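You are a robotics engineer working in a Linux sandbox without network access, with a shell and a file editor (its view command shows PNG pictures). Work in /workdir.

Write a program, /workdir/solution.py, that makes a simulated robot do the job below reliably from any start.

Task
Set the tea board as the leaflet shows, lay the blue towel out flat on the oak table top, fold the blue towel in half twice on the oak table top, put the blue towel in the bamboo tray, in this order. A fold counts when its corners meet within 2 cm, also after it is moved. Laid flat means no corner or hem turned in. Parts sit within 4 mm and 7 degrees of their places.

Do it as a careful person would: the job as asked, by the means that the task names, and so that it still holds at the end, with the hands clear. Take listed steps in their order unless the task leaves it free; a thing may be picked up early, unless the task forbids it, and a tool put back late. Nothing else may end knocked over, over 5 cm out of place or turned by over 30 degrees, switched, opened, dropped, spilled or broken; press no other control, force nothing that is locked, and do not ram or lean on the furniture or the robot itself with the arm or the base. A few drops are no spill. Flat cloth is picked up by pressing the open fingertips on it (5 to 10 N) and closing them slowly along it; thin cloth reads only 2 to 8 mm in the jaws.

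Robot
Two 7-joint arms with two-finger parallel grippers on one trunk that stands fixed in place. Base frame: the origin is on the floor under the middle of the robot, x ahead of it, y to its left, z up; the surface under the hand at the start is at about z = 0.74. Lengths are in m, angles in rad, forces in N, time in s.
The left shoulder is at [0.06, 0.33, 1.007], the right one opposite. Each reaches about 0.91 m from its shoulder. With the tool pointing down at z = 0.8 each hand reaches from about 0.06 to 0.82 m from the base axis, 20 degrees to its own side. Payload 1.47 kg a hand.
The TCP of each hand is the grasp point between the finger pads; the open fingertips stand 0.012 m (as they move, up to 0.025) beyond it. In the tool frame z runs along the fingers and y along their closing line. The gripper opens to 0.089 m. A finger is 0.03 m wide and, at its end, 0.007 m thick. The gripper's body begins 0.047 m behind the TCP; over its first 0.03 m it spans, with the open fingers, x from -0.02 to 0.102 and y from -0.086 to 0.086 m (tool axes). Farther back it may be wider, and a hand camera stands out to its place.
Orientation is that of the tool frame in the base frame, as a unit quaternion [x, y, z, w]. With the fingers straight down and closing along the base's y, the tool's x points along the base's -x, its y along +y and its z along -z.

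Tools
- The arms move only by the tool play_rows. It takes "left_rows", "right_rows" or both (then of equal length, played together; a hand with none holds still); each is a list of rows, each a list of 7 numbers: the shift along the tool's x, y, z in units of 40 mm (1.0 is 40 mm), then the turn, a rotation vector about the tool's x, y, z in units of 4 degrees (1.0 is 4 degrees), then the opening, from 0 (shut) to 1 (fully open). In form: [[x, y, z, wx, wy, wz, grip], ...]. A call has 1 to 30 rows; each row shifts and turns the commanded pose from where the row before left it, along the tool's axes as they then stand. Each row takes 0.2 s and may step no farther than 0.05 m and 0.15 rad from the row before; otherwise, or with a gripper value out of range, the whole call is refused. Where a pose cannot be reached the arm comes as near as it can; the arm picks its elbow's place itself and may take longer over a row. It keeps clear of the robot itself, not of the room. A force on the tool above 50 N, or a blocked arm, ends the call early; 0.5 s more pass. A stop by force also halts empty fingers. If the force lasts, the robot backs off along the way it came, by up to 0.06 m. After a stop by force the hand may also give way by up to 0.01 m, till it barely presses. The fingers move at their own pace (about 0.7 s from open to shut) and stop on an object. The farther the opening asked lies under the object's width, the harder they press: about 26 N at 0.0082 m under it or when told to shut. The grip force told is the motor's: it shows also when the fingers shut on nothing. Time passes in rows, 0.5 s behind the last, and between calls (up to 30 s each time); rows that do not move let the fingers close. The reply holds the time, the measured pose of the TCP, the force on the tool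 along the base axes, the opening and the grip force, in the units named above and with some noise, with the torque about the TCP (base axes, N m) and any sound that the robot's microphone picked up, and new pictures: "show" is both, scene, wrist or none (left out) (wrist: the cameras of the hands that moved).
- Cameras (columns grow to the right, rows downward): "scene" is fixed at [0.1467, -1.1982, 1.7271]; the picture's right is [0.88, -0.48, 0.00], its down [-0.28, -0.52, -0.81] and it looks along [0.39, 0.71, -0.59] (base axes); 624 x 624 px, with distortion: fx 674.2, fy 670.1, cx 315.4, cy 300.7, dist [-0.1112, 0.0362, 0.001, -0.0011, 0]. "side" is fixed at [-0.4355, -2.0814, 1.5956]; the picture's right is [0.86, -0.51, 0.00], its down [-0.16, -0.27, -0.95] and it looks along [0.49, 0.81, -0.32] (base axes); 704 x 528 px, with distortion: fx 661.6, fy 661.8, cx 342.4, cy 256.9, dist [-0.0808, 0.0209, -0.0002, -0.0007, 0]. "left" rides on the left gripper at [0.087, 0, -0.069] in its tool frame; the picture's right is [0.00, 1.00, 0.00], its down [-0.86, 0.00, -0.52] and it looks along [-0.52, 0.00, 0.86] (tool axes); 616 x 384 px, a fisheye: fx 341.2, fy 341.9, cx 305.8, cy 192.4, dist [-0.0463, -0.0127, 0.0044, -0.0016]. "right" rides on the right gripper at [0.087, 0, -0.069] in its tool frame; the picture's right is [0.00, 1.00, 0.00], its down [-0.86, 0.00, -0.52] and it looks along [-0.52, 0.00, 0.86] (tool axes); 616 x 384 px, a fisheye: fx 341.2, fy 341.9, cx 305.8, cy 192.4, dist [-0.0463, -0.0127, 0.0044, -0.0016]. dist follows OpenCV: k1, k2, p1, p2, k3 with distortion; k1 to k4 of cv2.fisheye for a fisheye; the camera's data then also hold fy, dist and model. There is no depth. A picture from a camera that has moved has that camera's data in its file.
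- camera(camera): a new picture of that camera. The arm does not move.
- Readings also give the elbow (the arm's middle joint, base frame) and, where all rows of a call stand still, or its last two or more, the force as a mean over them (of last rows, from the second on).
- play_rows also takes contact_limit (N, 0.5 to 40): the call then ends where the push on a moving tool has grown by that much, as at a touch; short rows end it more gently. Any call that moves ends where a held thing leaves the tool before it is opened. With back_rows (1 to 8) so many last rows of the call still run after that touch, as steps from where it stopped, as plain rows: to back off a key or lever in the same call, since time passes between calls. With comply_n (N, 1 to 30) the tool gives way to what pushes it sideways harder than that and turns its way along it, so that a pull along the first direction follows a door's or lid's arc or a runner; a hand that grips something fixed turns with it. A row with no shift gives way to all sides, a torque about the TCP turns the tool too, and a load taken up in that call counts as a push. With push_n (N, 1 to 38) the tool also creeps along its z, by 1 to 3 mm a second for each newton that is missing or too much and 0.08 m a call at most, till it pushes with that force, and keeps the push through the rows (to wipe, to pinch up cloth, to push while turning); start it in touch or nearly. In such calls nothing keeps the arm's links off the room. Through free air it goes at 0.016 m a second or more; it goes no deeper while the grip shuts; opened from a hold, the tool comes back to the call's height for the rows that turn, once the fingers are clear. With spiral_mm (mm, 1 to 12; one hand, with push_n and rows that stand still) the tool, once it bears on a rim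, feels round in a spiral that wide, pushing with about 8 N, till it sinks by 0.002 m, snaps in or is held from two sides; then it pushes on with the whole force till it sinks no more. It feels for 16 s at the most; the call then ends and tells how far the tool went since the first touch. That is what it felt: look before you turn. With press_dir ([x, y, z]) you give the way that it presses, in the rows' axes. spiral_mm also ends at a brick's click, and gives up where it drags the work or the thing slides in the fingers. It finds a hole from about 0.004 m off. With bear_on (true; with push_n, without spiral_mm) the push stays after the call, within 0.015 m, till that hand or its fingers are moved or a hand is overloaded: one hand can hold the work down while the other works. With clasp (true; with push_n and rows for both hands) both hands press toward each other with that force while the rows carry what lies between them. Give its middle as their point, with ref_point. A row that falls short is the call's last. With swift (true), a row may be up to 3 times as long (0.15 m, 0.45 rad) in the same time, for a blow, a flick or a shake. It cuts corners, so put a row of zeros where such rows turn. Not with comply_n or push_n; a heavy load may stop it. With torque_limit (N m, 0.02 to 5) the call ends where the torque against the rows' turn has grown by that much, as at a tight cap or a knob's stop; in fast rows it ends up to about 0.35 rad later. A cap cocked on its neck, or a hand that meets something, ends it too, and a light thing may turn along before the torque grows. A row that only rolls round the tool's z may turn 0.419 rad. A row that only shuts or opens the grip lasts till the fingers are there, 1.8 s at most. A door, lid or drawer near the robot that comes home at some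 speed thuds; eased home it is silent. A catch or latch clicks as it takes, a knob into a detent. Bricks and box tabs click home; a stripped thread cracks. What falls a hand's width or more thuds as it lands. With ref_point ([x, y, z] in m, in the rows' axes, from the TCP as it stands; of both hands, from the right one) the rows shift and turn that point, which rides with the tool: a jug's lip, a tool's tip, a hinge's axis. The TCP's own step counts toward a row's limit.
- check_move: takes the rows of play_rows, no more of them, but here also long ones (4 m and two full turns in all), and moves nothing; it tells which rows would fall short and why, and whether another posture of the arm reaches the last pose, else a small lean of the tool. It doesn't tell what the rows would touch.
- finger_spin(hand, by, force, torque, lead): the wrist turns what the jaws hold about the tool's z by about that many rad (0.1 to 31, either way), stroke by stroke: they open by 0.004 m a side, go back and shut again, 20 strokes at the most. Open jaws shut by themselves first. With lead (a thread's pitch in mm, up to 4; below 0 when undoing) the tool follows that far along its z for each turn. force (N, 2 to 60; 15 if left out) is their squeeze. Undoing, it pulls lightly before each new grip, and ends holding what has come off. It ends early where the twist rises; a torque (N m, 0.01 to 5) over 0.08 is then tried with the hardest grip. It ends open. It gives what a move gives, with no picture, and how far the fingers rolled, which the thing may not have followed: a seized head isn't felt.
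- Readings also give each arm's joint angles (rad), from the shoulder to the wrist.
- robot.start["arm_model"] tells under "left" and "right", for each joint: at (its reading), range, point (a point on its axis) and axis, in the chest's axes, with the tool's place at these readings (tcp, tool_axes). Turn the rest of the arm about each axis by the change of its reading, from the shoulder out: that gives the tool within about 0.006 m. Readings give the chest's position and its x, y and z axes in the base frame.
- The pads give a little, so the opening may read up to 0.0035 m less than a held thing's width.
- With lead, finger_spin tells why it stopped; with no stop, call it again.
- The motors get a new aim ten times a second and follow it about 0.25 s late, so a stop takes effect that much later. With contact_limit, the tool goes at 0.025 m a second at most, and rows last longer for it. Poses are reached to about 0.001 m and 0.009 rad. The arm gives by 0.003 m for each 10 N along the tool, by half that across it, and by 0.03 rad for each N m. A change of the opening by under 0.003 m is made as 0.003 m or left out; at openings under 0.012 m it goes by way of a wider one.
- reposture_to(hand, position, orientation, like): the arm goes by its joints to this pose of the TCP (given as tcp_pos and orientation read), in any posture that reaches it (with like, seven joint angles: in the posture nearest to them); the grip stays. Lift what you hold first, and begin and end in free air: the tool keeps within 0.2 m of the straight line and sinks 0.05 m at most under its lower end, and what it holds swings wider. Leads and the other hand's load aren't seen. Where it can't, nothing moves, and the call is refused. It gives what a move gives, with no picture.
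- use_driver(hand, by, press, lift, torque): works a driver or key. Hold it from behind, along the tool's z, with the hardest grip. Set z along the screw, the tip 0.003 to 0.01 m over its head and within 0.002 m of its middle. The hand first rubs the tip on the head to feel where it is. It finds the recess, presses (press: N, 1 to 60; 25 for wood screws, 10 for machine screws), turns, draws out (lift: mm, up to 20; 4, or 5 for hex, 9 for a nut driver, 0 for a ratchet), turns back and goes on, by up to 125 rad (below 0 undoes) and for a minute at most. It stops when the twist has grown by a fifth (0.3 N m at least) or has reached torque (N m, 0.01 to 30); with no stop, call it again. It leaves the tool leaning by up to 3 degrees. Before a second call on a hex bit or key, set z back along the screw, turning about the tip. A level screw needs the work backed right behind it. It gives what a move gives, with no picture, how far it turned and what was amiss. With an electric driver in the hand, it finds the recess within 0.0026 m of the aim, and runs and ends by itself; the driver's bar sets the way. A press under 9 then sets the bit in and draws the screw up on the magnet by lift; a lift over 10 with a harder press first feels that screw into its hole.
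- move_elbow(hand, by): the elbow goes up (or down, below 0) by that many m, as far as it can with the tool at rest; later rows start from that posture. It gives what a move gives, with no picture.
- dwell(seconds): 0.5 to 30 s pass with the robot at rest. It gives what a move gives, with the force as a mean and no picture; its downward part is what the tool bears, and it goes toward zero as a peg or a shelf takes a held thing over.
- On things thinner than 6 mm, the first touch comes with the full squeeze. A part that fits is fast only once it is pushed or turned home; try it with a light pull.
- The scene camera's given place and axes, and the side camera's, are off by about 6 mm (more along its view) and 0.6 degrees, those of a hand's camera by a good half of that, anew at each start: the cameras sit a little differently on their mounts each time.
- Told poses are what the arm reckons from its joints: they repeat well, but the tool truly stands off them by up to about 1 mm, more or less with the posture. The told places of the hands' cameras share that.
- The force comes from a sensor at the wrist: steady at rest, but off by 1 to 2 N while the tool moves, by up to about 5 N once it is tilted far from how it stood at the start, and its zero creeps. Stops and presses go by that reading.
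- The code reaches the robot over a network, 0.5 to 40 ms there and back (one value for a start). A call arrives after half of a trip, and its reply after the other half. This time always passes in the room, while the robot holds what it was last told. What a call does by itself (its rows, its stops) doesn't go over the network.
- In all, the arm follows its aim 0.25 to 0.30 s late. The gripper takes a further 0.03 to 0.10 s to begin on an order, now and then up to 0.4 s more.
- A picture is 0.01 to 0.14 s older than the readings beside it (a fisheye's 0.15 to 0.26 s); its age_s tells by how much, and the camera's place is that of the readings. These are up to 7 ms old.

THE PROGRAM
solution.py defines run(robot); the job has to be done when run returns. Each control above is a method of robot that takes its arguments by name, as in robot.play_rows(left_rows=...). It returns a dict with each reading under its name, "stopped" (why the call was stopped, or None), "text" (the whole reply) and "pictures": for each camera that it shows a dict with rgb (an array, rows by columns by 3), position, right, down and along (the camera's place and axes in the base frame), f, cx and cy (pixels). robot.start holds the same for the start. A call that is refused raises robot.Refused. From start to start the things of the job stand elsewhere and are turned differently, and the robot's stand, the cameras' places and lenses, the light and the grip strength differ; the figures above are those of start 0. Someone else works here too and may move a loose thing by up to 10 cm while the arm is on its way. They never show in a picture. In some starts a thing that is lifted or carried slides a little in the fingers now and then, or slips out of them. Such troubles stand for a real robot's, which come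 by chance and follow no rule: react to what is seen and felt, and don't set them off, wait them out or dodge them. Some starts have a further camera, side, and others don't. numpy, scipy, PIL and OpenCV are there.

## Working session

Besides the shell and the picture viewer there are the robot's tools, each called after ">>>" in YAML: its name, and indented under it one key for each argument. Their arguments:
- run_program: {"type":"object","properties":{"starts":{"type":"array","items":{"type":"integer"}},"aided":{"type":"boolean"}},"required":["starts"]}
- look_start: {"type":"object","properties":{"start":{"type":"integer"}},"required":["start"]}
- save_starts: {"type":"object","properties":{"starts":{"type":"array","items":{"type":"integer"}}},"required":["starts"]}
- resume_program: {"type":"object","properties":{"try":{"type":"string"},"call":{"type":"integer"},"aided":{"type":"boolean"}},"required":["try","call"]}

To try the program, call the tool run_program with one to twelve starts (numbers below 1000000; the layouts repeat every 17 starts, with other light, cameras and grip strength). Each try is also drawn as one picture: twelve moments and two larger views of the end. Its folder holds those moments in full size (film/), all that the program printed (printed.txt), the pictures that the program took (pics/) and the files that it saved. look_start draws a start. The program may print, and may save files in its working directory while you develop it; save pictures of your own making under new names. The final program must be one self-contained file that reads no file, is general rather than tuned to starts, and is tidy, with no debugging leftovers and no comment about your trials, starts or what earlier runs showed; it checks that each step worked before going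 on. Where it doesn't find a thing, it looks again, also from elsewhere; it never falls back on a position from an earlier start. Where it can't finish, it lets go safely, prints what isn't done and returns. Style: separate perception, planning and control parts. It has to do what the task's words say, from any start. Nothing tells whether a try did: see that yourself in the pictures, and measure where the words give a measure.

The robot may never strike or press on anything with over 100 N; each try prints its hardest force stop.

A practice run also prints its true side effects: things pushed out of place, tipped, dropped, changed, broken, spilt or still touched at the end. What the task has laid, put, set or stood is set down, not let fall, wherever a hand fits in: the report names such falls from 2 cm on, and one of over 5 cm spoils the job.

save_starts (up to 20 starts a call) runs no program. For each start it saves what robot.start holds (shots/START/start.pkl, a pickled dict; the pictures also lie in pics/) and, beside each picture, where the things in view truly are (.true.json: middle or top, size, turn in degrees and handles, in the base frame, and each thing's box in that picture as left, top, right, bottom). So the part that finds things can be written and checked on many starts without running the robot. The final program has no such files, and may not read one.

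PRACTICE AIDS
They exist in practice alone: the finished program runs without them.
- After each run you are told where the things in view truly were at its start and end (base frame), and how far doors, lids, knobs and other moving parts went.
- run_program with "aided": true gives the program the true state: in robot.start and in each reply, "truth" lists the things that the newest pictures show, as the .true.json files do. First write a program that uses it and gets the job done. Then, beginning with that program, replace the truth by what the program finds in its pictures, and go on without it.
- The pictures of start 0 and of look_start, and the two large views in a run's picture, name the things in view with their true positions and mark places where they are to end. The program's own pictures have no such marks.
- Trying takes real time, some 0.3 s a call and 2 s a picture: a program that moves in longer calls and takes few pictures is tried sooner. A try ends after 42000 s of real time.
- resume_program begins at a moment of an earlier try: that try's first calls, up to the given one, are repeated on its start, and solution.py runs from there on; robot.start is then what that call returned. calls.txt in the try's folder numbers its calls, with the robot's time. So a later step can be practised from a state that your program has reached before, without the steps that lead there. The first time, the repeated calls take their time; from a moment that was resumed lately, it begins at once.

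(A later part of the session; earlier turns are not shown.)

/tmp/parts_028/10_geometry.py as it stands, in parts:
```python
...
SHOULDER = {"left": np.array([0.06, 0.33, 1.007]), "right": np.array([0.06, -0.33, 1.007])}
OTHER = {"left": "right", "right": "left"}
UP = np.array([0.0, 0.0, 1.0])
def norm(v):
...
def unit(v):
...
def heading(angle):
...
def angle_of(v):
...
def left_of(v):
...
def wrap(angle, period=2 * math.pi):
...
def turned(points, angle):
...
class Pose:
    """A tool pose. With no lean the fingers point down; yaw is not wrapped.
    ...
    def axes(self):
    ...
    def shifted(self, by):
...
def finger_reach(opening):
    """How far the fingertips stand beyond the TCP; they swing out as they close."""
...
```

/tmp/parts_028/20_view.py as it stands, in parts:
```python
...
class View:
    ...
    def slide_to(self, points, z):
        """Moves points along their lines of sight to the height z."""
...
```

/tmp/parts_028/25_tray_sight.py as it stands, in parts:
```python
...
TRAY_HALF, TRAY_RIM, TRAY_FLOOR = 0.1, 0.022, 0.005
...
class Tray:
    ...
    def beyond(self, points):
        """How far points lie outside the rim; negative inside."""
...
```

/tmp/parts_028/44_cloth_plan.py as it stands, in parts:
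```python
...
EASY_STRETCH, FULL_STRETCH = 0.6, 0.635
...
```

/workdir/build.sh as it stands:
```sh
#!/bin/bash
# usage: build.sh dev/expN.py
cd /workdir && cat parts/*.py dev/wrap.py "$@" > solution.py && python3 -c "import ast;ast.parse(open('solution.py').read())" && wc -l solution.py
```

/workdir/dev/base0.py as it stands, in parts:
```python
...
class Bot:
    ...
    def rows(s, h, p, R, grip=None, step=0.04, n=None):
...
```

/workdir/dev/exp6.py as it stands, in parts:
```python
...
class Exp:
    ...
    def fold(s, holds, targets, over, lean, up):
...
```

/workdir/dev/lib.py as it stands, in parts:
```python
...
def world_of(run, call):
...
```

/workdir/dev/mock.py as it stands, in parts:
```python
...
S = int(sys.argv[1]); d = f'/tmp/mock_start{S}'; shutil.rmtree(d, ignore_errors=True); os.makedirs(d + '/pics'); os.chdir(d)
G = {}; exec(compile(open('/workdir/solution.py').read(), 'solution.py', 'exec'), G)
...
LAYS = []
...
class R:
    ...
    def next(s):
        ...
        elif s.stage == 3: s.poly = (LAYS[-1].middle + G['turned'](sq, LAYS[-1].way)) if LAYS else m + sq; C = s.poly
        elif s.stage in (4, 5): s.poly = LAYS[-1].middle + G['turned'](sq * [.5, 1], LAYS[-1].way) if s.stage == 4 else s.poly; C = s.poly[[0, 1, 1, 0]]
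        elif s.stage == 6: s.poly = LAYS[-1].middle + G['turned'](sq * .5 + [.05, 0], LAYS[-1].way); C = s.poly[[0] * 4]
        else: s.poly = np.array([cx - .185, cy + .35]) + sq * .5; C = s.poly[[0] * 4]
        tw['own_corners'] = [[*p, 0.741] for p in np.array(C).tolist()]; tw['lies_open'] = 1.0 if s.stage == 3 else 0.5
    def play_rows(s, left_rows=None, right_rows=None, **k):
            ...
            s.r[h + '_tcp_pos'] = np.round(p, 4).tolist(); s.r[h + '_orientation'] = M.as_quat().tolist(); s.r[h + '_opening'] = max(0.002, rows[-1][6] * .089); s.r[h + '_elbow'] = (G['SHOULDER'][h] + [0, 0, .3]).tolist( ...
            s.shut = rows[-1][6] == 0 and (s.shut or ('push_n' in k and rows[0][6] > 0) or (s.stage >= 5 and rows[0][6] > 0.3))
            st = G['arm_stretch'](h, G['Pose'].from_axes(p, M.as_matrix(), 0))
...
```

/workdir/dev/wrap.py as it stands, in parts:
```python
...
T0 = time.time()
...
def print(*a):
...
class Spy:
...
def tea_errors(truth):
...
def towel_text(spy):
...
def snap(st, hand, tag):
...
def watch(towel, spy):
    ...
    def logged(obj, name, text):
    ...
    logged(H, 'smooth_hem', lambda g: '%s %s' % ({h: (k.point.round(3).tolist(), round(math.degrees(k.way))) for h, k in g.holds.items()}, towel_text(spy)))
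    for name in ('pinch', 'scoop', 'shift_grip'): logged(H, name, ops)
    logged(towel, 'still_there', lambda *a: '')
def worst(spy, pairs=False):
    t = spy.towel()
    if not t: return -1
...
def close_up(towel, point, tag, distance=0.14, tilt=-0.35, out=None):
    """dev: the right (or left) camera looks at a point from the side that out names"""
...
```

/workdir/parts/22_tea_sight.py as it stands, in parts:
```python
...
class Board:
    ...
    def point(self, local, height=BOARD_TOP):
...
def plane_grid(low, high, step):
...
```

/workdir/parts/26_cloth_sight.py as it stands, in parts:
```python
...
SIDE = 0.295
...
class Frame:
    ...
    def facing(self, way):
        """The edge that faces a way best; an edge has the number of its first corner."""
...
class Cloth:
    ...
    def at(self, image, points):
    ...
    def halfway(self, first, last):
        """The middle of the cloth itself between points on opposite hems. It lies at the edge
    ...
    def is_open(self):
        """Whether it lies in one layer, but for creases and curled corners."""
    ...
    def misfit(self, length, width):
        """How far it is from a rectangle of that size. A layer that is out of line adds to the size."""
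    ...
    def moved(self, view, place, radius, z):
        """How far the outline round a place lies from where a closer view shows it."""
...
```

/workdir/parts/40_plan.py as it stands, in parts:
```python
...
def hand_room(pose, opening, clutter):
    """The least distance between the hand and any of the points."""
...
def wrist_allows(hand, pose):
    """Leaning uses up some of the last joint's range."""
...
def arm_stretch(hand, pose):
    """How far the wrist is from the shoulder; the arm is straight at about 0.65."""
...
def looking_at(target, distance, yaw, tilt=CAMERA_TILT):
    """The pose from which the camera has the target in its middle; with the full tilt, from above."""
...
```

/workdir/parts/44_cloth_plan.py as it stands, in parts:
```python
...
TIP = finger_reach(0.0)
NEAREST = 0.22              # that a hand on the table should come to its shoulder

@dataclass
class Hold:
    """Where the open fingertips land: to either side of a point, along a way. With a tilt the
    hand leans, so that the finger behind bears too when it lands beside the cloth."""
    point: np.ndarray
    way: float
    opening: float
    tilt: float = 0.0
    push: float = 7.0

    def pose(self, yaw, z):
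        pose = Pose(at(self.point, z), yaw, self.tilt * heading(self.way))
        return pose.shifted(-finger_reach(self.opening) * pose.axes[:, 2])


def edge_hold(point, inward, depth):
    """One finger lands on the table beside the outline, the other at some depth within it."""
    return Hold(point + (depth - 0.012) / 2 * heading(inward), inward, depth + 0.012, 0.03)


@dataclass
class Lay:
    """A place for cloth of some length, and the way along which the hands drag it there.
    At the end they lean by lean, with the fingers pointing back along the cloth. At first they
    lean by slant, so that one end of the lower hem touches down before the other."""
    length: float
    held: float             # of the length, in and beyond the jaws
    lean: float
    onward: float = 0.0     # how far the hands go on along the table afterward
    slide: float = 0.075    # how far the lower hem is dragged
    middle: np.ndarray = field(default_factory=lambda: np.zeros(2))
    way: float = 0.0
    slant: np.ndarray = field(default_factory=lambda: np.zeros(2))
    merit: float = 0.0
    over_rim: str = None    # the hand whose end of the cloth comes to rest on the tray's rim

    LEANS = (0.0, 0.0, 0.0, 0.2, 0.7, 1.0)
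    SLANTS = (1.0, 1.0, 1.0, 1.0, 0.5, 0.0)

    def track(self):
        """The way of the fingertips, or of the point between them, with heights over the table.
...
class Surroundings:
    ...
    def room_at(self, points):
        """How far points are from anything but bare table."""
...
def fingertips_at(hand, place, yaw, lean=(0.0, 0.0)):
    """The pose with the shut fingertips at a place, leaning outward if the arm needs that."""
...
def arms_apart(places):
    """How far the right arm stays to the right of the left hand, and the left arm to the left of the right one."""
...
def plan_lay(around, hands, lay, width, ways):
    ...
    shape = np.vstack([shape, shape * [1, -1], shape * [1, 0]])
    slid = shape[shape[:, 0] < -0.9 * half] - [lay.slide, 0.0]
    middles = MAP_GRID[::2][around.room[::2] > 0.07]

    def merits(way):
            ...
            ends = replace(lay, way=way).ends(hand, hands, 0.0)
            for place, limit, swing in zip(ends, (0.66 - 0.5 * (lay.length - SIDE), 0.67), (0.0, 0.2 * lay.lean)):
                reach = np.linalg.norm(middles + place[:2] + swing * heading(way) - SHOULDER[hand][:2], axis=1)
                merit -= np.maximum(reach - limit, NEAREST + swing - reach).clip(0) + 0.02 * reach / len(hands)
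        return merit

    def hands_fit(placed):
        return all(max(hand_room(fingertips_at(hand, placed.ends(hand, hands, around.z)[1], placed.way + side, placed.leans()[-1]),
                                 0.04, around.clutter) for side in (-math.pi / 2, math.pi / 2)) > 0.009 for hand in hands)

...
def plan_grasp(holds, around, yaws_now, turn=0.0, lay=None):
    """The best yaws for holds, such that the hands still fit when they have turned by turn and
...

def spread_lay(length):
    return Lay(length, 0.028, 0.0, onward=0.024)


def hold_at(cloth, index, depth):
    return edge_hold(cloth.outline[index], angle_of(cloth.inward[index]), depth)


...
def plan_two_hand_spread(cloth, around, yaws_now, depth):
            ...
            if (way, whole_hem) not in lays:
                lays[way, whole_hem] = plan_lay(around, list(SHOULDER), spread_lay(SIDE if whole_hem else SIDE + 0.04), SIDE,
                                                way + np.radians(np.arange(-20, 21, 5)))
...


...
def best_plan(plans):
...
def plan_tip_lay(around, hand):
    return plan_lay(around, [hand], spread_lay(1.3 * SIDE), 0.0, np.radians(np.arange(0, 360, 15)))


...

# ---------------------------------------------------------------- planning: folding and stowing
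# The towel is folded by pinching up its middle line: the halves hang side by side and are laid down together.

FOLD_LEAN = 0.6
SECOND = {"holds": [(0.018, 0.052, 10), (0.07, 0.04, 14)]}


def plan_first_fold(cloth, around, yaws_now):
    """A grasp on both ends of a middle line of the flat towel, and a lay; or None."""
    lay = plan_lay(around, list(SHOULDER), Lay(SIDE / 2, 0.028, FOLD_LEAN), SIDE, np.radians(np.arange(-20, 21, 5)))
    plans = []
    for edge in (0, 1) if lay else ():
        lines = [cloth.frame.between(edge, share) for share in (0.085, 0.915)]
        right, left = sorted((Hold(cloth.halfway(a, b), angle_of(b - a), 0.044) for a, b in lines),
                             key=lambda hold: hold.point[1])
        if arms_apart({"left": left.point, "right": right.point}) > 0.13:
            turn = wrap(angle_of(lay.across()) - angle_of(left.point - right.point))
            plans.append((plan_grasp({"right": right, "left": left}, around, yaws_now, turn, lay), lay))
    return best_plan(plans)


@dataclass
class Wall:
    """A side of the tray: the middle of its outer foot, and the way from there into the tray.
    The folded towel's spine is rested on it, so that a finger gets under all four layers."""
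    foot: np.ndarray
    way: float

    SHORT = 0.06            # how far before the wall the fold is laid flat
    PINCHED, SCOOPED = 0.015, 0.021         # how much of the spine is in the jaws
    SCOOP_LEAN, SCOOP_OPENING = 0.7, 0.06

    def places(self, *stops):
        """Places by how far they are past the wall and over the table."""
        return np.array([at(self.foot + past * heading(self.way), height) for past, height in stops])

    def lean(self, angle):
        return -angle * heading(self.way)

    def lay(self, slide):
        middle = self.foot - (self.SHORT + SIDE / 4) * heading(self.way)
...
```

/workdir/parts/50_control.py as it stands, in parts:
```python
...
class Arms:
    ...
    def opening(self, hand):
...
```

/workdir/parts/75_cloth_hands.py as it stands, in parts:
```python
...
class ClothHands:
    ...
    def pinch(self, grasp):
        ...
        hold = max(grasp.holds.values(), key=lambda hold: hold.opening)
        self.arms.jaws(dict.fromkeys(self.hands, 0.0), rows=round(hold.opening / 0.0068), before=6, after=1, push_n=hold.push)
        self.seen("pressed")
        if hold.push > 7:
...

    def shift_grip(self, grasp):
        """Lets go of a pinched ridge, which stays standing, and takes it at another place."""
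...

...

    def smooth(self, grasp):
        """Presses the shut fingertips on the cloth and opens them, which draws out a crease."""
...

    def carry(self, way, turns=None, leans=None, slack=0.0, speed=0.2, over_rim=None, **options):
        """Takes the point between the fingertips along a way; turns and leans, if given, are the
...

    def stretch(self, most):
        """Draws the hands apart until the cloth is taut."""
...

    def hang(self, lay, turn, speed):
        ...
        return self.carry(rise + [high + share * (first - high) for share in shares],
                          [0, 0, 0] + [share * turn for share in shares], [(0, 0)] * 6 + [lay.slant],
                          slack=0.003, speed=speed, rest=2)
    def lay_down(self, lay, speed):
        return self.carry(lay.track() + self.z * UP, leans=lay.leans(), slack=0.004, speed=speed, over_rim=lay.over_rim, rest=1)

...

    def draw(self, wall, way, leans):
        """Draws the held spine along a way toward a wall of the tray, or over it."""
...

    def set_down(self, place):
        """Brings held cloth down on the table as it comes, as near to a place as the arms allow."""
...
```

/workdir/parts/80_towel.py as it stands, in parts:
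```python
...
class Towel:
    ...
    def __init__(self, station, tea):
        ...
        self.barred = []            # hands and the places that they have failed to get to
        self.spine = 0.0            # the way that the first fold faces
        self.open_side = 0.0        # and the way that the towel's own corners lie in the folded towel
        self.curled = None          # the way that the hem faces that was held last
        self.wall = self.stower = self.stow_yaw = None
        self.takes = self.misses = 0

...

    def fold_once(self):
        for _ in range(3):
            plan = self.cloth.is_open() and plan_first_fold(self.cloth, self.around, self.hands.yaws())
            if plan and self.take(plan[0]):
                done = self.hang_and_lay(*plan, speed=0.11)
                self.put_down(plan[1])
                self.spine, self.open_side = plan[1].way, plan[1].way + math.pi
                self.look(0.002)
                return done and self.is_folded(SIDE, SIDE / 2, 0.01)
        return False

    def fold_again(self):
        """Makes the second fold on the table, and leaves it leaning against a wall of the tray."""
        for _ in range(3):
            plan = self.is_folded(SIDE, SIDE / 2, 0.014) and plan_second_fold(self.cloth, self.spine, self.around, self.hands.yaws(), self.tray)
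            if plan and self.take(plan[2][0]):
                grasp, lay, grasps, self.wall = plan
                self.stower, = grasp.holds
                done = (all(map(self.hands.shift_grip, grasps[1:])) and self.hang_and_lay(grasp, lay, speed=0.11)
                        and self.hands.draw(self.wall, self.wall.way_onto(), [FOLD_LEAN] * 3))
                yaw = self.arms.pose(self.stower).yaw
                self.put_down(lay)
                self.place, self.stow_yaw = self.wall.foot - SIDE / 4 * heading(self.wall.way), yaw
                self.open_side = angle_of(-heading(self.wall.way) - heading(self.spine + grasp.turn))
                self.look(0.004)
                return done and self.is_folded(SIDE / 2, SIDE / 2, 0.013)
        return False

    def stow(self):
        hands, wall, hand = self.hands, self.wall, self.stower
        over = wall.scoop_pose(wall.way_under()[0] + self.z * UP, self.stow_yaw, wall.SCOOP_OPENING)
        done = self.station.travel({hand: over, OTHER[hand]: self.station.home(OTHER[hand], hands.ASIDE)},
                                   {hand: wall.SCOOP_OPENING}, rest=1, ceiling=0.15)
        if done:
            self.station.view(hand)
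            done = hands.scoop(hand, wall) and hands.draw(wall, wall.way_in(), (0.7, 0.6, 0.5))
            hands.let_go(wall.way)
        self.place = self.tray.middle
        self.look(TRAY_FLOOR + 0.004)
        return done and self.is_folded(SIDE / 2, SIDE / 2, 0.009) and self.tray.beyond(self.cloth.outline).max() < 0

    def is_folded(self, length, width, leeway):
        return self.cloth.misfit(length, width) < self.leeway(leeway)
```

```bash
cd /workdir && mkdir -p old/parts_037 && cp parts/*.py old/parts_037/ && python3 - <<'E'
import re
def sub(path, old, new):
    s = open(path).read(); assert s.count(old) == 1, (path, old[:60], s.count(old)); open(path, 'w').write(s.replace(old, new))
def between(path, first, last, new):
    s = open(path).read(); i = s.index(first); j = s.index(last, i) if last else len(s); open(path, 'w').write(s[:i] + new + s[j:])
P = 'parts/44_cloth_plan.py'
sub(P, '''    hand leans, so that the finger behind bears too when it lands beside the cloth."""''',
 '''    hand leans, so that the finger behind bears too when it lands beside the cloth. With creep it
    moves on while it shuts, so that the finger ahead stays where it is and pins the cloth."""''')
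sub(P, "    push: float = 7.0\n", "    push: float = 7.0\n    creep: float = 0.0\n")
between(P, "@dataclass\nclass Lay:", "@dataclass\nclass Grasp:", '''@dataclass
class Lay:
    """A place for cloth of some length, and the way along which the hands drag it there."""
    length: float
    middle: np.ndarray = field(default_factory=lambda: np.zeros(2))
    way: float = 0.0
    merit: float = 0.0

    HELD = 0.028            # of the length, in and beyond the jaws
    SLIDE = 0.075           # how far the lower hem is dragged
    ONWARD = 0.024          # how far the hands go on along the table afterward
    DESCENT = ((0.0, 0.028), (0.028, 0.0), (0.078, -0.012), (0.133, -0.032))    # way made, and the lower hem's height

    def track(self):
        """The way of the fingertips, or of the point between them, with heights over the table.
        It sinks slowly while the lower hem touches down, so that this trails and isn't tucked under."""
        free, last = self.length - self.HELD, self.length / 2 - self.HELD
        stops = [(last - free - self.SLIDE + made, free + height) for made, height in self.DESCENT]
        return np.array([at(self.middle + ahead * heading(self.way), height)
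                         for ahead, height in stops + [(last - 0.024, 0.05), (last, 0.014)]])

    def leans(self):
        return [np.zeros(2)] * len(self.track())

    def lowest(self, hand):
        """How high over the table a hand's fingertips have to stay."""
        return 0.0

    def across(self):
        """From the right hand to the left one."""
        side = left_of(heading(self.way))
        return side if side[1] > 0 else -side

    def ends(self, hand, hands, z):
        """Where one of the hands has its fingertips at first, and at the very last."""
        aside = self.across() * math.copysign(SIDE / 2 - 0.03, SHOULDER[hand][1]) * (len(hands) == 2)
        places = self.track()[[0, -1]]
        return at(places[:, :2] + [aside, aside + self.ONWARD * heading(self.way)], z + places[:, 2].clip(self.lowest(hand)))


''')
sub(P, "- [lay.slide, 0.0]", "- [lay.SLIDE, 0.0]")
sub(P, '''            for place, limit, swing in zip(ends, (0.66 - 0.5 * (lay.length - SIDE), 0.67), (0.0, 0.2 * lay.lean)):
                reach = np.linalg.norm(middles + place[:2] + swing * heading(way) - SHOULDER[hand][:2], axis=1)
                merit -= np.maximum(reach - limit, NEAREST + swing - reach).clip(0) + 0.02 * reach / len(hands)''',
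'''            for place, limit in zip(ends, (0.66 - 0.5 * (lay.length - SIDE), 0.67)):
                reach = np.linalg.norm(middles + place[:2] - SHOULDER[hand][:2], axis=1)
                merit -= np.maximum(reach - limit, NEAREST - reach).clip(0) + 0.02 * reach / len(hands)''')
sub(P, "placed.way + side, placed.leans()[-1]),\n                                 0.04,", "placed.way + side),\n                                 0.04,")
between(P, "def spread_lay(length):", "def hold_at(", "")
sub(P, "spread_lay(SIDE if whole_hem", "Lay(SIDE if whole_hem")
sub(P, "spread_lay(1.3 * SIDE)", "Lay(1.3 * SIDE)")
between(P, "# ---------------------------------------------------------------- planning: folding and stowing", None, '''# ---------------------------------------------------------------- planning: folding and stowing
# For the first fold the towel's middle line is pinched up, so that the halves hang side by side. They are
# laid down with one end on the tray's rim, where a finger gets under both layers to turn that end over.

@dataclass
class Wall:
    """A place on a side of the tray: its outer foot, and a way from there into the tray."""
    foot: np.ndarray
    way: float

    def places(self, *stops):
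        """Places by how far they are past the wall and over the table."""
        return np.array([at(self.foot + past * heading(self.way), height) for past, height in stops])


def tray_walls(tray):
    return [Wall(tray.middle - (TRAY_HALF + 0.0025) * heading(way), way) for way in tray.yaw + np.arange(4) * math.pi / 2]


def wall_toward(tray, place):
    return max(tray_walls(tray), key=lambda wall: heading(wall.way) @ (tray.middle - place))


@dataclass
class FoldLay(Lay):
    """The lay of the first fold, along a wall. The fingers point back along the cloth at its end,
    and all the way if the arms would be cramped otherwise."""
    wall: Wall = None
    first_lean: float = 0.0

    OVER = 0.03             # how far the towel's end lies past the wall
    ONWARD = 0.0
    DESCENT = ((0.0, 0.045), (0.02, 0.022), (0.055, 0.009), (0.085, 0.0), (0.12, -0.013), (0.147, -0.034))
    LEANS = (0.0, 0.0, 0.0, 0.0, 0.0, 0.12, 0.42, 0.6)

    def leans(self):
        return [-max(lean, self.first_lean) * heading(self.way) for lean in self.LEANS]

    def rim_hand(self):
        return "left" if self.across() @ heading(self.wall.way) > 0 else "right"

    def lowest(self, hand):
        return (TRAY_RIM + 0.014) * (hand == self.rim_hand())


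@dataclass
class Flip(Wall):
    """The second fold. The once folded towel lies along the way, from far before the wall to over past it."""
    far: float
    over: float
    yaw: float = 0.0
    last_lean: float = 0.7

    LEAN, OPENING = 0.7, 0.06           # of the hand as it scoops
    OVERSHOOT = 0.009                   # the upper half falls short by some of this when it is let go, and when it is moved

    def scoop_poses(self, z):
        """The hand's way down into the tray, under the towel's end and up with it; and its pose once it has shut."""
        def pose(tip, opening):
            leaning = Pose(tip + z * UP, self.yaw, -self.LEAN * heading(self.way))
            across = at(-heading(self.way) * math.cos(self.LEAN), math.sin(self.LEAN))
            return leaning.shifted(opening / 2 * across - finger_reach(opening) * leaning.axes[:, 2])

        tips = self.places((self.over + 0.042, 0.07), (self.over + 0.029, 0.022), (self.over + 0.027, 0.013),
                           (0.022, 0.013), (0.012, 0.02), (0.005, 0.029))
        return [pose(tip, self.OPENING) for tip in tips], pose(tips[-1], 0.004)

    def arc(self):
        """The fingertips' way over to the far end, and the hand's leans on it."""
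        end = self.over - 0.005 - self.far - self.OVERSHOOT
        stops = ((0.234, 0.065), (0.197, 0.1), (0.145, 0.115), (0.088, 0.105), (0.036, 0.07), (0.007, 0.035), (0.0, 0.016))
        leans = [-0.55, -0.25] + [share * self.last_lean for share in (0.15, 0.65, 0.93, 1.0, 1.0)]
        return self.places(*[(end + short, height) for short, height in stops]), [lean * heading(self.way) for lean in leans]

    def fitted(self, hand, around):
        """With the yaw and the last lean that leave the hand room; and the least of that room."""
        def room(flip):
            (way, leans), (poses, _) = flip.arc(), flip.scoop_poses(around.z)
            last = fingertips_at(hand, way[-1] + at(-0.03 * heading(self.way), around.z + 0.018), flip.yaw, leans[-1])
            if not all(wrist_allows(hand, pose) for pose in (poses[0], last)):
                return -1.0
            return min(hand_room(last, 0.03, around.clutter), *(FULL_STRETCH - arm_stretch(hand, pose) for pose in (poses[0], last)))

        flips = [replace(self, yaw=yaw, last_lean=lean) for lean in (0.7, 0.55, 0.4, 0.25)
                 for yaw in wrap(self.way + math.pi / 2, math.pi) + math.pi * np.arange(-2, 3)]
        best = max(flips, key=lambda flip: min(room(flip), 0.008) + 0.002 * flip.last_lean)
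        return best, room(best)


def plan_fold_lay(around):
    """The best lay for the first fold that leads away from the robot."""
    def rated(wall, way, shift):
        foot = wall.foot + shift * heading(way)
        lay = FoldLay(SIDE / 2, foot + (FoldLay.OVER - SIDE / 2) * heading(wall.way), way, wall=wall)
        lying = foot + turned(plane_grid((FoldLay.OVER - SIDE, -SIDE / 4), (-0.03, SIDE / 4 + 0.001), SIDE / 12), wall.way)
        first, last = np.transpose([[norm((end - SHOULDER[hand])[:2]) for end in lay.ends(hand, SHOULDER, 0.0)] for hand in SHOULDER])
        flip, room = Flip(foot, wall.way, SIDE - FoldLay.OVER, FoldLay.OVER).fitted(lay.rim_hand(), around)
        lacks = (around.room_at(lying).min() - 0.012, around.room_at(lying - lay.SLIDE * heading(way)).min() + 0.01,
                 room - 0.008, 0.7 - last.max(), 0.1 * (first.min() - NEAREST))
        return replace(lay, merit=4 * np.minimum(lacks, 0).sum() + 0.02 * flip.last_lean - 0.1 * abs(shift - 0.025),
                       first_lean=float(np.clip((NEAREST + 0.02 - first.min()) / 0.25, 0.0, 0.4)))

    return max((rated(wall, wall.way + side, shift) for wall in tray_walls(around.tray) for side in (-math.pi / 2, math.pi / 2)
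                for shift in np.arange(-0.025, 0.046, 0.01) if math.cos(wall.way + side) > 0.6), key=lambda lay: lay.merit)


def plan_first_fold(cloth, around, yaws_now):
    """A grasp on both ends of a middle line of the flat towel, and a lay; or None."""
    lay, plans = plan_fold_lay(around), []
    for edge in (0, 1):
        lines = [cloth.frame.between(edge, share) for share in (0.085, 0.915)]
        right, left = sorted((Hold(cloth.halfway(a, b), angle_of(b - a), 0.044) for a, b in lines),
                             key=lambda hold: hold.point[1])
        if arms_apart({"left": left.point, "right": right.point}) > 0.13:
            turn = wrap(angle_of(lay.across()) - angle_of(left.point - right.point))
            plans.append((plan_grasp({"right": right, "left": left}, around, yaws_now, turn, lay), lay))
    return best_plan(plans)


def plan_second_fold(cloth, hand, around):
    """The flip for a once folded towel; None unless one end of it lies a little way past a wall."""
    wall = wall_toward(around.tray, cloth.middle)
    near, far = cloth.frame.between(cloth.frame.facing(wall.way), 0.5)
    near = cloth.view.slide_to(at(near, around.z + 0.004), around.z + TRAY_RIM + 0.005)[:2]
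    way = angle_of(near - far)
    over = (near - wall.foot) @ heading(wall.way) / max(math.cos(way - wall.way), 0.1)
    foot = near - over * heading(way)
    if not (0.012 < over < 0.05 and norm(foot - wall.foot) < 0.07 and abs(wrap(way - wall.way)) < 0.3):
        return None
    flip, room = Flip(foot, way, norm(foot - far), over).fitted(hand, around)
    return flip if room > 0 else None


def plan_stowing(cloth, hand, fold, around, yaws_now):
    """A grasp on the twice folded towel's last fold, which faces a way, and the fingertips' way into
    the tray; or None. One finger pins all four layers while the other pushes the fold up against it."""
    nose, tail = cloth.frame.between(cloth.frame.facing(fold), 0.5)
    wall, ahead = wall_toward(around.tray, cloth.middle), unit(nose - tail)
    hold = Hold(nose - 0.0175 * ahead, angle_of(-ahead), 0.049, tilt=0.086, push=14.0, creep=0.0185)
    grasp = plan_grasp({hand: hold}, around, yaws_now, wrap(wall.way - angle_of(ahead)))
    end = TRAY_HALF + SIDE / 4 - 0.025
    way = wall.places((-0.035, 0.04), (0.02, 0.042), (end - 0.035, 0.034), (end, TRAY_FLOOR + 0.008))
    return grasp and (grasp, np.vstack([at(nose - 0.02 * ahead, 0.012), way]))
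''')

H = 'parts/75_cloth_hands.py'
sub(H, '''        self.arms.jaws(dict.fromkeys(self.hands, 0.0), rows=round(hold.opening / 0.0068), before=6, after=1, push_n=hold.push)
''', '''        rows = round(hold.opening / 0.0068 + hold.creep / 0.006)
        self.arms.jaws(dict.fromkeys(self.hands, 0.0), rows=rows, before=6, after=1, push_n=hold.push,
                       shifts={hand: at(each.creep * heading(each.way), 0.0) for hand, each in grasp.holds.items()})
''')
between(H, "    def shift_grip(", "    def smooth(", '''    def scoop(self, hand, flip):
        """Slips the lower finger under the end that rests on a wall, and shuts the upper one on it."""
        self.hands = [hand]
        poses, shut = flip.scoop_poses(self.z)
        return (self.arms.go(hand, poses[1], speed=0.08) and self.arms.go(hand, *poses[2:], speed=0.025, contact_limit=6)
                and self.arms.jaws({hand: 0.0}, rows=7, after=2, shifts={hand: shut.p - poses[-1].p})
                and self.arms.opening(hand) > self.FIRM)

''')
between(H, "    def carry(", "    def stretch(", '''    def carry(self, way, turns=None, leans=None, slack=0.0, speed=0.2, lowest=lambda hand: 0.0, **options):
        """Takes the point between the fingertips along a way; turns and leans, if given, are the
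        hands' at each stop. True if it got there with the cloth in all hands."""
        paths, way = {}, np.array(way)
        for hand in self.hands:
            offset, yaw = (self.tips(hand) - self.middle())[:2], self.arms.pose(hand).yaw
            places = at(way, way[:, 2].clip(self.z + lowest(hand)))
            paths[hand] = [fingertips_at(hand, place + at(turned(offset - slack / 2 * unit(offset), turn), 0.0), yaw + turn, lean)
                           for place, turn, lean in zip(places, turns or [0.0] * len(way), leans or [(0, 0)] * len(way))]
        return self.arms.move(paths, speed=speed, **options) and self.holding() == self.hands

''')
sub(H, "[(0, 0)] * 6 + [lay.slant],", "[(0, 0)] * 3 + [share * lay.leans()[0] for share in shares],")
sub(H, "over_rim=lay.over_rim", "lowest=lay.lowest")
between(H, "    def draw(", "    def set_down(", '''    def turn_over(self, flip):
        way, leans = flip.arc()
        return self.carry(way + self.z * UP, leans=leans, speed=0.1, rest=1)

    def draw(self, way, turn):
        """Draws the held towel along a way, turning it on the first stretch."""
        return self.carry(way + self.z * UP, [0.0] + [turn] * (len(way) - 1), speed=0.08, rest=1)

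''')

T = 'parts/80_towel.py'
sub(T, '''        self.spine = 0.0            # the way that the first fold faces
        self.open_side = 0.0        # and the way that the towel's own corners lie in the folded towel
''', '''        self.folder = "left"        # the hand that makes the second fold
        self.fold = 0.0             # the way that the last fold faces
        self.open_side = 0.0        # and the way that the towel's own corners lie in the folded towel
''')
sub(T, "        self.wall = self.stower = self.stow_yaw = None\n", "")
between(T, "    def fold_once(", "    def is_folded(", '''    def fold_once(self):
        for _ in range(3):
            plan = self.cloth.is_open() and plan_first_fold(self.cloth, self.around, self.hands.yaws())
            if plan and self.take(plan[0]):
                grasp, lay = plan
                done = self.hang_and_lay(grasp, lay, speed=0.11)
                self.put_down(lay)
                self.folder, self.fold, self.open_side = lay.rim_hand(), lay.way, lay.way + math.pi
                self.look(0.002)
                return done and self.is_folded(SIDE, SIDE / 2, 0.012)
        return False

    def fold_again(self):
        hands, hand = self.hands, self.folder
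        for _ in range(3):
            flip = self.is_folded(SIDE, SIDE / 2, 0.014) and plan_second_fold(self.cloth, hand, self.around)
            if not flip:
                return False
            if self.come_to_scoop(hand, flip):
                if hands.scoop(hand, flip):
                    done = hands.turn_over(flip)
                    self.place = flip.places((SIDE / 4 - flip.far, 0.0))[0, :2]
                    hands.set_down(self.place)
                    hands.let_go(flip.way + math.pi)
                    self.fold, self.open_side = flip.way, angle_of(-heading(flip.way) - heading(self.fold))
                    self.look(0.006)
                    return done and self.is_folded(SIDE / 2, SIDE / 2, 0.011)
                hands.let_go(flip.way)
            self.look(0.002)
        return False

    def come_to_scoop(self, hand, flip):
        """Brings a hand over the tray. True if the towel is still where it was then."""
        over, other = flip.scoop_poses(self.z)[0][0], OTHER[hand]
        return (self.station.travel({hand: over}, {hand: flip.OPENING}, rest=1, ceiling=0.15)
                and self.cloth.moved(self.station.view("right"), flip.foot, 0.1, self.z) < 0.006
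                and self.station.travel({other: self.station.home(other, self.hands.ASIDE)}))

    def stow(self):
        hands = self.hands
        for _ in range(3):
            plan = self.is_folded(SIDE / 2, SIDE / 2, 0.014) and plan_stowing(self.cloth, self.folder, self.fold, self.around, hands.yaws())
            if plan and self.take(plan[0]):
                grasp, way = plan
                done = hands.draw(way, grasp.turn)
                hands.let_go()
                self.place, self.open_side = self.tray.middle, self.open_side + grasp.turn
                self.look(TRAY_FLOOR + 0.006)
                return done and self.is_folded(SIDE / 2, SIDE / 2, 0.011) and self.tray.beyond(self.cloth.outline).max() < 0
        return False

''')
E
grep -n "slant\|\.slide\b\|FOLD_LEAN\|\.spine\|SECOND\|\.held\|onward" parts/*.py dev/wrap.py; sed -n 1,72p parts/20_view.py | grep -n "def \|\"\"\""
```

```text
dev/wrap.py:54:    pickle.dump({'mounts': st.mounts, 'top': st.table.top, 'seen': st.table.seen, 'oak': st.table.oak, 'other': st.table.other, 'spine': towel.spine, 'yaw': dict(st.arms.yaw), 'grip': dict(st.arms.grip), 'board': (tea.board.middle, tea.board.yaw),
dev/wrap.py:63:    st.table.oak, st.table.other = d.get('oak', d['top'] * 1.0), d.get('other', (d['seen'] & ~d['top']) * 1.0); towel.spine = d.get('spine', 0.0)
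dev/wrap.py:91:    logged(H, 'hang', lambda lay, *a: 'lay %s way %d merit %.3f slide %.3f %s' % (lay.middle.round(3), math.degrees(lay.way), lay.merit, lay.slide, towel_text(spy)))
5:    """One picture of a hand camera, with its lens model and colours relative to the oak."""
7:    def __init__(self, picture, pose, opening, mount):
19:    def remount(self, mount):
20:        """Corrects the told place by a shift and a turn along the camera's own axes."""
24:    def project(self, points):
27:    def sample(self, points, image=None):
28:        """The tones (lightness, red over green, green over blue) at points, and which are in view."""
37:    def slide_to(self, points, z):
38:        """Moves points along their lines of sight to the height z."""
42:    def _through_lens(self, q):
48:    def _clear_of_fingers(self, opening):
64:    def _oak_tone(self, tones):
65:        """The commonest strongly yellow-brown tone of the picture."""
```

```bash
cd /workdir && python3 - <<'E'
def sub(path, old, new):
    s = open(path).read(); assert s.count(old) == 1, (path, old[:60], s.count(old)); open(path, 'w').write(s.replace(old, new))
W='dev/wrap.py'
sub(W, "'spine': towel.spine", "'fold': towel.fold, 'open_side': towel.open_side")
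sub(W, "towel.spine = d.get('spine', 0.0)", "towel.fold = d.get('fold', 0.0); towel.open_side = d.get('open_side', 0.0)")
sub(W, "merit %.3f slide %.3f %s' % (lay.middle.round(3), math.degrees(lay.way), lay.merit, lay.slide,", "merit %.3f lean %.2f %s' % (lay.middle.round(3), math.degrees(lay.way), lay.merit, getattr(lay, 'first_lean', 0),")
sub(W, "('pinch', 'scoop', 'shift_grip')", "('pinch', 'scoop')")
sub(W, "    logged(towel, 'still_there', lambda *a: '')", "    logged(towel, 'still_there', lambda *a: '')\n    logged(towel, 'come_to_scoop', lambda h, f: str(f))\n    logged(H, 'turn_over', lambda *a: towel_text(spy))")
M='dev/mock.py'
sub(M, "        elif s.stage in (4, 5): s.poly = LAYS[-1].middle + G['turned'](sq * [.5, 1], LAYS[-1].way) if s.stage == 4 else s.poly; C = s.poly[[0, 1, 1, 0]]",
 "        elif s.stage == 4: s.poly = LAYS[-1].middle + G['turned'](sq * [.5, 1], LAYS[-1].way); C = s.poly[[0, 1, 1, 0]]")
sub(M, "G['turned'](sq * .5 + [.05, 0], LAYS[-1].way); C = s.poly[[0] * 4]", "G['turned'](sq * .5 + [0, -.074], LAYS[-1].way); C = s.poly[[1] * 4]")
sub(M, "(s.stage >= 5 and rows[0][6] > 0.3)", "(s.stage >= 4 and rows[0][6] > 0.3)")
sub(M, "+ sq * .5; C = s.poly[[0] * 4]\n        tw", "+ sq * .5; C = s.poly[[1] * 4]\n        tw")
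E
cat > dev/exp27.py <<'E'
BUDGET = 3500
def run(robot):
    spy = Spy(robot); st = Station(spy); spy.station = st
    tea = TeaSet(st); mock = 'mock' in os.getcwd()
    try:
        if mock: MOCK_TEA(tea)
        else: tea.run()
        print('RESULT', tea_errors(spy.truth), 'real', time.time() - T0)
        spy.cloth = True
        towel = Towel(st, tea); watch(towel, spy); H = towel.hands; S = {'n': 0}
        look, lay_anew = towel.look, towel.lay_anew
        def limited(*a):
            if time.time() - T0 > BUDGET + 900 * (towel.stage in ('1', '2', '3')): raise Unfinished('time')
            return look(*a)
        towel.look = limited
        def anew(*a):
            S['n'] += 1; print('LAY', S['n'], 'v'); return lay_anew(*a)
        towel.lay_anew = anew
        H.seen = lambda tag: print('    ' + tag, {h: towel.arms.opening(h) for h in H.hands}, towel_text(spy))
        def after(name, tag):
            f = getattr(H, name)
            def g(*a, **kw):
                r = f(*a, **kw)
                if towel.stage in ('1', '2', '3'): [snap(st, h, towel.stage + tag) for h in H.hands]
                return r
            setattr(H, name, g)
        towel.stage = ''
        for name in ('pinch', 'hang', 'lay_down', 'scoop', 'turn_over', 'draw'): after(name, name)
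        def step(name, stage, tag, size):
            f = getattr(towel, name)
            def g():
                if stage == '1':
                    print('SPREAD call', spy.n, towel_text(spy))
                    m = towel.cloth.middle
                    st.look_from('right', looking_at(at(m, st.z), 0.42, angle_of(m - SHOULDER['right'][:2]) - math.pi, -0.1), ceiling=0.15); print('   SNAP 0oblique', sorted(_glob.glob('pics/*.png'))[-1])
                towel.stage = stage; ok = f(); towel.stage = ''
                print(tag, ok, worst(spy, stage == '1'), 'call', spy.n, 'misfit %.1f' % (1000 * towel.cloth.misfit(size, SIDE / 2)), towel_text(spy))
                t = spy.towel()
                if stage != '1' and t and towel.cloth.area < 0.4 * SIDE ** 2:
                    C = np.median(np.array(t['own_corners'])[:, :2], 0); out = angle_of(C - towel.cloth.middle)
                    close_up(towel, C, stage + 'corner', 0.13, -0.45, out)
                    close_up(towel, C, stage + 'cornertop', 0.16, 0.5, out)
                    st.travel({'left': st.home('left', 0.22)})
                    st.look_from('right', looking_at(at(towel.cloth.middle, st.z), 0.26, angle_of(towel.cloth.middle - SHOULDER['right'][:2]) - math.pi, 0.7)); print('   SNAP', stage + 'near', sorted(_glob.glob('pics/*.png'))[-1])
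                return ok or (stage == '2' and 0 < worst(spy) < 30)
            setattr(towel, name, g)
        step('fold_once', '1', 'FOLD1', SIDE); step('fold_again', '2', 'FOLD2', SIDE / 2); step('stow', '3', 'STOWED', SIDE / 2)
        while True:
            towel.run(); print('DONE real', time.time() - T0)
            if mock or time.time() - T0 > BUDGET - 900: break
            towel.loosen()
    except Exception as e:
        print(traceback.format_exc() if not isinstance(e, Unfinished) else ''); print('FAILED', repr(e))
    print('real', time.time() - T0)
E
./build.sh dev/exp27.py && STAGE=3 python3 dev/mock.py 10 2>&1 | tail -50 | cut -c1-220
```

```text
2521 solution.py
    released {'left': 0.002}
LOOK call 125 t 238 real 20 area 0.25 whole 1 open 0 flat 0 sides [147 147 147 145] gaps [1 2 1 1] rag 2 |
LAY 8 v
    moved left 0.0 18
    still_there True
    pressed {'left': 0.002}
    pinch True {'left': 0.002} call 130
  TAKE True turn -2.62 merit 0.029 {'left': ([0.424, 0.404], -179, 4.74)}
    hang True lay [ 0.39  -0.025] way 255 merit -0.020 lean 0.00
    lay_down True
    released {'left': 0.002}
LOOK call 143 t 274 real 24 area 0.25 whole 1 open 0 flat 0 sides [147 147 147 145] gaps [1 2 1 1] rag 2 |
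LAY 9 v
    moved left 1.0 18
    still_there True
    pressed {'left': 0.002}
    pinch True {'left': 0.002} call 148
  TAKE True turn 0.53 merit 0.030 {'left': ([0.336, 0.316], 0, 1.57)}
    hang True lay [ 0.39  -0.025] way 255 merit -0.020 lean 0.00
Traceback (most recent call last):
  File "solution.py", line 2516, in run
    towel.run(); print('DONE real', time.time() - T0)
    ~~~~~~~~~^^
  File "solution.py", line 2137, in run
    self.spread()
    ~~~~~~~~~~~^^
  File "solution.py", line 2288, in spread
    if self.lay_anew(*planners):
       ~~~~~~~~~~~~~^^^^^^^^^^^
  File "solution.py", line 2484, in anew
    S['n'] += 1; print('LAY', S['n'], 'v'); return lay_anew(*a)
                                                   ~~~~~~~~^^^^
  File "solution.py", line 2250, in lay_anew
    if not (self.hang_and_lay(grasp, lay, speed=0.2) and self.hands.tip_over(lay.way)):
            ~~~~~~~~~~~~~~~~~^^^^^^^^^^^^^^^^^^^^^^^
  File "solution.py", line 2223, in hang_and_lay
    return hands.holding() == hands.hands and hands.lay_down(lay, speed)
                                              ~~~~~~~~~~~~~~^^^^^^^^^^^^
  File "solution.py", line 2490, in g
    r = f(*a, **kw)
  File "solution.py", line 2436, in g
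    r = f(*a, **kw); print('   ', name, r, text(*a)); return r
  File "/workdir/dev/mock.py", line 17, in lay_down
    assert len(LAYS) < 8
           ^^^^^^^^^^^^^
AssertionError

FAILED AssertionError()
real 26.890016555786133
```

```bash
cd /workdir && head -48 /tmp/mock_start10/log.txt | cut -c1-200 | sed 's/open 0\.[0-9]* top.*//; s/open 1\.[0-9]* top.*//'
```

```text
RESULT pot 268.0 z0.740 t0 yaw173 | ser 233.1 z0.740 t0 | lid 359.8 z0.740 t0 | cup 300.1 z0.740 t0 | cup 258.1 z0.740 t0 | cup 270.0 z0.740 t0 | cup 173.9 z0.740 t0 real 0.01141047477722168
LOOK call 2 t 5 real 1 area 0.99 whole 1 open 1 flat 1 sides [293 293 291 292] gaps [1 2 1 1] rag 2 | 
SPREAD call 2 
   SNAP 0oblique pics/002_right.png
FOLD1 False 292.0 call 4 misfit 145.0 
LAY 1 v
    moved right 1.0 8
    still_there True 
    pressed {'right': 0.002, 'left': 0.002} 
    pinch True {'right': 0.002, 'left': 0.002} call 10
  TAKE True turn 0.00 merit 0.028 {'right': ([0.28, -0.024], 0, -4.72), 'left': ([0.281, 0.224], 1, 1.59)}
    hang True lay [0.44  0.025] way 180 merit -0.020 lean 0.00 
    lay_down True 
    released {'right': 0.002, 'left': 0.002} 
LOOK call 21 t 39 real 3 area 0.50 whole 1 open 0 flat 0 sides [291 147 293 147] gaps [2 1 1 3] rag 2 | 
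LAY 2 v
    moved right 1.0 8
    still_there True 
    pressed {'right': 0.002, 'left': 0.002} 
    pinch True {'right': 0.002, 'left': 0.002} call 27
  TAKE True turn -0.00 merit 0.029 {'right': ([0.378, -0.1], 0, -4.72), 'left': ([0.378, 0.147], -3, 1.53)}
    hang True lay [0.44  0.025] way 180 merit -0.020 lean 0.00 
    lay_down True 
    released {'right': 0.002, 'left': 0.002} 
LOOK call 38 t 72 real 4 area 0.25 whole 1 open 0 flat 0 sides [147 147 145 147] gaps [2 2 1 1] rag 2 | 
LAY 3 v
    moved left 1.0 18
    still_there True 
    pressed {'left': 0.002} 
    pinch True {'left': 0.002} call 43
  TAKE True turn 0.42 merit 0.029 {'left': ([0.389, 0.037], 94, 0.06)}
    hang True lay [ 0.39  -0.025] way 255 merit -0.020 lean 0.00 
    lay_down True 
    released {'left': 0.002} 
LOOK call 55 t 102 real 7 area 0.25 whole 1 open 0 flat 0 sides [147 147 147 145] gaps [1 2 1 1] rag 2 | 
LAY 4 v
    moved left 0.0 18
    still_there True 
    pressed {'left': 0.002} 
    pinch True {'left': 0.002} call 60
  TAKE True turn -1.04 merit 0.029 {'left': ([0.423, 0.316], 90, 3.14)}
    hang True lay [ 0.39  -0.025] way 255 merit -0.020 lean 0.00 
    lay_down True 
    released {'left': 0.002} 
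LOOK call 72 t 134 real 11 area 0.25 whole 1 open 0 flat 0 sides [147 147 147 145] gaps [1 2 1 1] rag 2 | 
LAY 5 v
    moved left 1.0 18
    still_there True 
```

```bash
cd /workdir && cat > dev/t_fold.py <<'E'
exec(open('/workdir/dev/lib.py').read())
import time, re
np.set_printoptions(precision=3, suppress=True)
for r in sorted(glob.glob('/workdir/runs/033_start*')):
    calls = [l.split()[2] for l in open(r + '/log.txt') if l.startswith('SPREAD')]
    if not calls: continue
    around, tray, board, cloth, d = world_of(r.split('/')[-1], int(calls[0]))
    t = time.time(); lay = plan_fold_lay(around); plan = plan_first_fold(cloth, around, d['yaw'])
    foot = lay.middle - (FoldLay.OVER - SIDE / 2) * heading(lay.wall.way)
    flip, room = Flip(foot, lay.wall.way, SIDE - .03, .03).fitted('left', around)
    last = fingertips_at('left', lay.ends('left', SHOULDER, .74)[1], 4.71, lay.leans()[-1])
    print(r[-4:], int(r[-4:]) % 17, tray.middle, 'lay', lay.middle, 'merit %.3f lean %.2f' % (lay.merit, lay.first_lean), 'flip', flip.yaw.round(2), flip.last_lean, '%.3f' % room, 'grasp', plan and plan[0].merit, 'room %.4f' % hand_room(last, 0.04, around.clutter), '%.1fs' % (time.time() - t))
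E
python3 dev/t_fold.py
```

```text
1530 0 [0.48  0.262] lay [0.506 0.042] merit 0.014 lean 0.00 flip 3.15 0.7 0.011 grasp None room 0.0009 1.2s
1532 2 [0.33  0.311] lay [0.375 0.091] merit 0.007 lean 0.13 flip 3.14 0.7 0.028 grasp 0.008925526156388463 room 0.0062 1.1s
1535 5 [0.33 0.41] lay [0.377 0.19 ] merit -0.008 lean 0.28 flip 3.15 0.7 0.043 grasp 0.009066364220734374 room 0.0062 1.1s
1548 1 [0.43  0.312] lay [0.454 0.092] merit 0.014 lean 0.00 flip 3.14 0.7 0.016 grasp None room 0.0009 1.1s
1555 8 [0.379 0.26 ] lay [0.405 0.04 ] merit 0.014 lean 0.00 flip 3.14 0.7 0.008 grasp None room 0.0009 0.9s
1571 7 [0.38  0.361] lay [0.414 0.141] merit 0.012 lean 0.09 flip 3.14 0.7 0.019 grasp None room 0.0002 1.1s
1574 10 [0.378 0.361] lay [0.424 0.142] merit 0.012 lean 0.05 flip 3.15 0.7 0.058 grasp 0.009009331793617528 room 0.0062 1.3s
1587 6 [0.378 0.362] lay [0.423 0.143] merit 0.012 lean 0.06 flip 3.15 0.7 0.036 grasp 0.008892926961898459 room 0.0062 1.4s
1592 11 [0.329 0.311] lay [0.375 0.091] merit 0.006 lean 0.14 flip 3.14 0.7 0.023 grasp 0.009087404599006355 room 0.0062 1.3s
1594 13 [0.482 0.312] lay [0.507 0.092] merit 0.014 lean 0.00 flip 3.14 0.7 0.012 grasp None room 0.0009 1.2s
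```

```bash
cd /workdir && python3 - <<'E'
exec(open('/workdir/dev/lib.py').read())
for name, (xt, yt) in {'0': (.48, .26), '13': (.48, .31), '1,16': (.43, .31), '15': (.43, .36), '8': (.38, .26), '2,11': (.33, .31), '10': (.38,.36)}.items():
    for shift in (0.025, -0.025):
        out = []
        for lean in (0.7, 0.55, 0.4, 0.25, 0.1):
            flip = Flip(np.array([xt + shift, yt - .1025]), math.pi / 2, .263, .023, math.pi, lean)
            way, leans = flip.arc()
            way = np.vstack([way, way[-1] + [0, -.03, .018]]); leans.append(leans[-1])
            st = []
            for p, l in zip(way, leans):
                pose = Pose(p + [0, 0, .74], math.pi, l); pose = pose.shifted(-TIP * pose.axes[:, 2]); st.append(arm_stretch('left', pose))
            out.append('%.2f: %.3f/%.3f' % (lean, max(st[:-1]), st[-1]))
        print(name.ljust(5), shift, ' | '.join(out))
E
```

```text
0     0.025 0.70: 0.684/0.708 | 0.55: 0.653/0.678 | 0.40: 0.622/0.646 | 0.25: 0.591/0.614 | 0.10: 0.560/0.583
0     -0.025 0.70: 0.656/0.682 | 0.55: 0.624/0.650 | 0.40: 0.591/0.617 | 0.25: 0.558/0.583 | 0.10: 0.526/0.550
13    0.025 0.70: 0.643/0.667 | 0.55: 0.614/0.638 | 0.40: 0.584/0.607 | 0.25: 0.554/0.577 | 0.10: 0.526/0.547
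13    -0.025 0.70: 0.614/0.639 | 0.55: 0.583/0.608 | 0.40: 0.551/0.576 | 0.25: 0.520/0.544 | 0.10: 0.490/0.513
1,16  0.025 0.70: 0.614/0.639 | 0.55: 0.583/0.608 | 0.40: 0.551/0.576 | 0.25: 0.520/0.544 | 0.10: 0.490/0.513
1,16  -0.025 0.70: 0.587/0.613 | 0.55: 0.555/0.581 | 0.40: 0.522/0.547 | 0.25: 0.488/0.514 | 0.10: 0.456/0.480
15    0.025 0.70: 0.573/0.598 | 0.55: 0.543/0.568 | 0.40: 0.513/0.537 | 0.25: 0.484/0.507 | 0.10: 0.455/0.477
15    -0.025 0.70: 0.545/0.570 | 0.55: 0.513/0.539 | 0.40: 0.481/0.506 | 0.25: 0.450/0.474 | 0.10: 0.419/0.442
8     0.025 0.70: 0.631/0.657 | 0.55: 0.597/0.624 | 0.40: 0.563/0.590 | 0.25: 0.529/0.555 | 0.10: 0.495/0.520
8     -0.025 0.70: 0.608/0.636 | 0.55: 0.574/0.601 | 0.40: 0.538/0.565 | 0.25: 0.502/0.529 | 0.10: 0.466/0.493
2,11  0.025 0.70: 0.563/0.590 | 0.55: 0.529/0.557 | 0.40: 0.494/0.521 | 0.25: 0.459/0.486 | 0.10: 0.425/0.451
2,11  -0.025 0.70: 0.542/0.571 | 0.55: 0.507/0.535 | 0.40: 0.471/0.499 | 0.25: 0.434/0.462 | 0.10: 0.397/0.425
10    0.025 0.70: 0.545/0.570 | 0.55: 0.513/0.539 | 0.40: 0.481/0.506 | 0.25: 0.450/0.474 | 0.10: 0.419/0.442
10    -0.025 0.70: 0.519/0.546 | 0.55: 0.486/0.513 | 0.40: 0.452/0.479 | 0.25: 0.418/0.444 | 0.10: 0.386/0.411
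```

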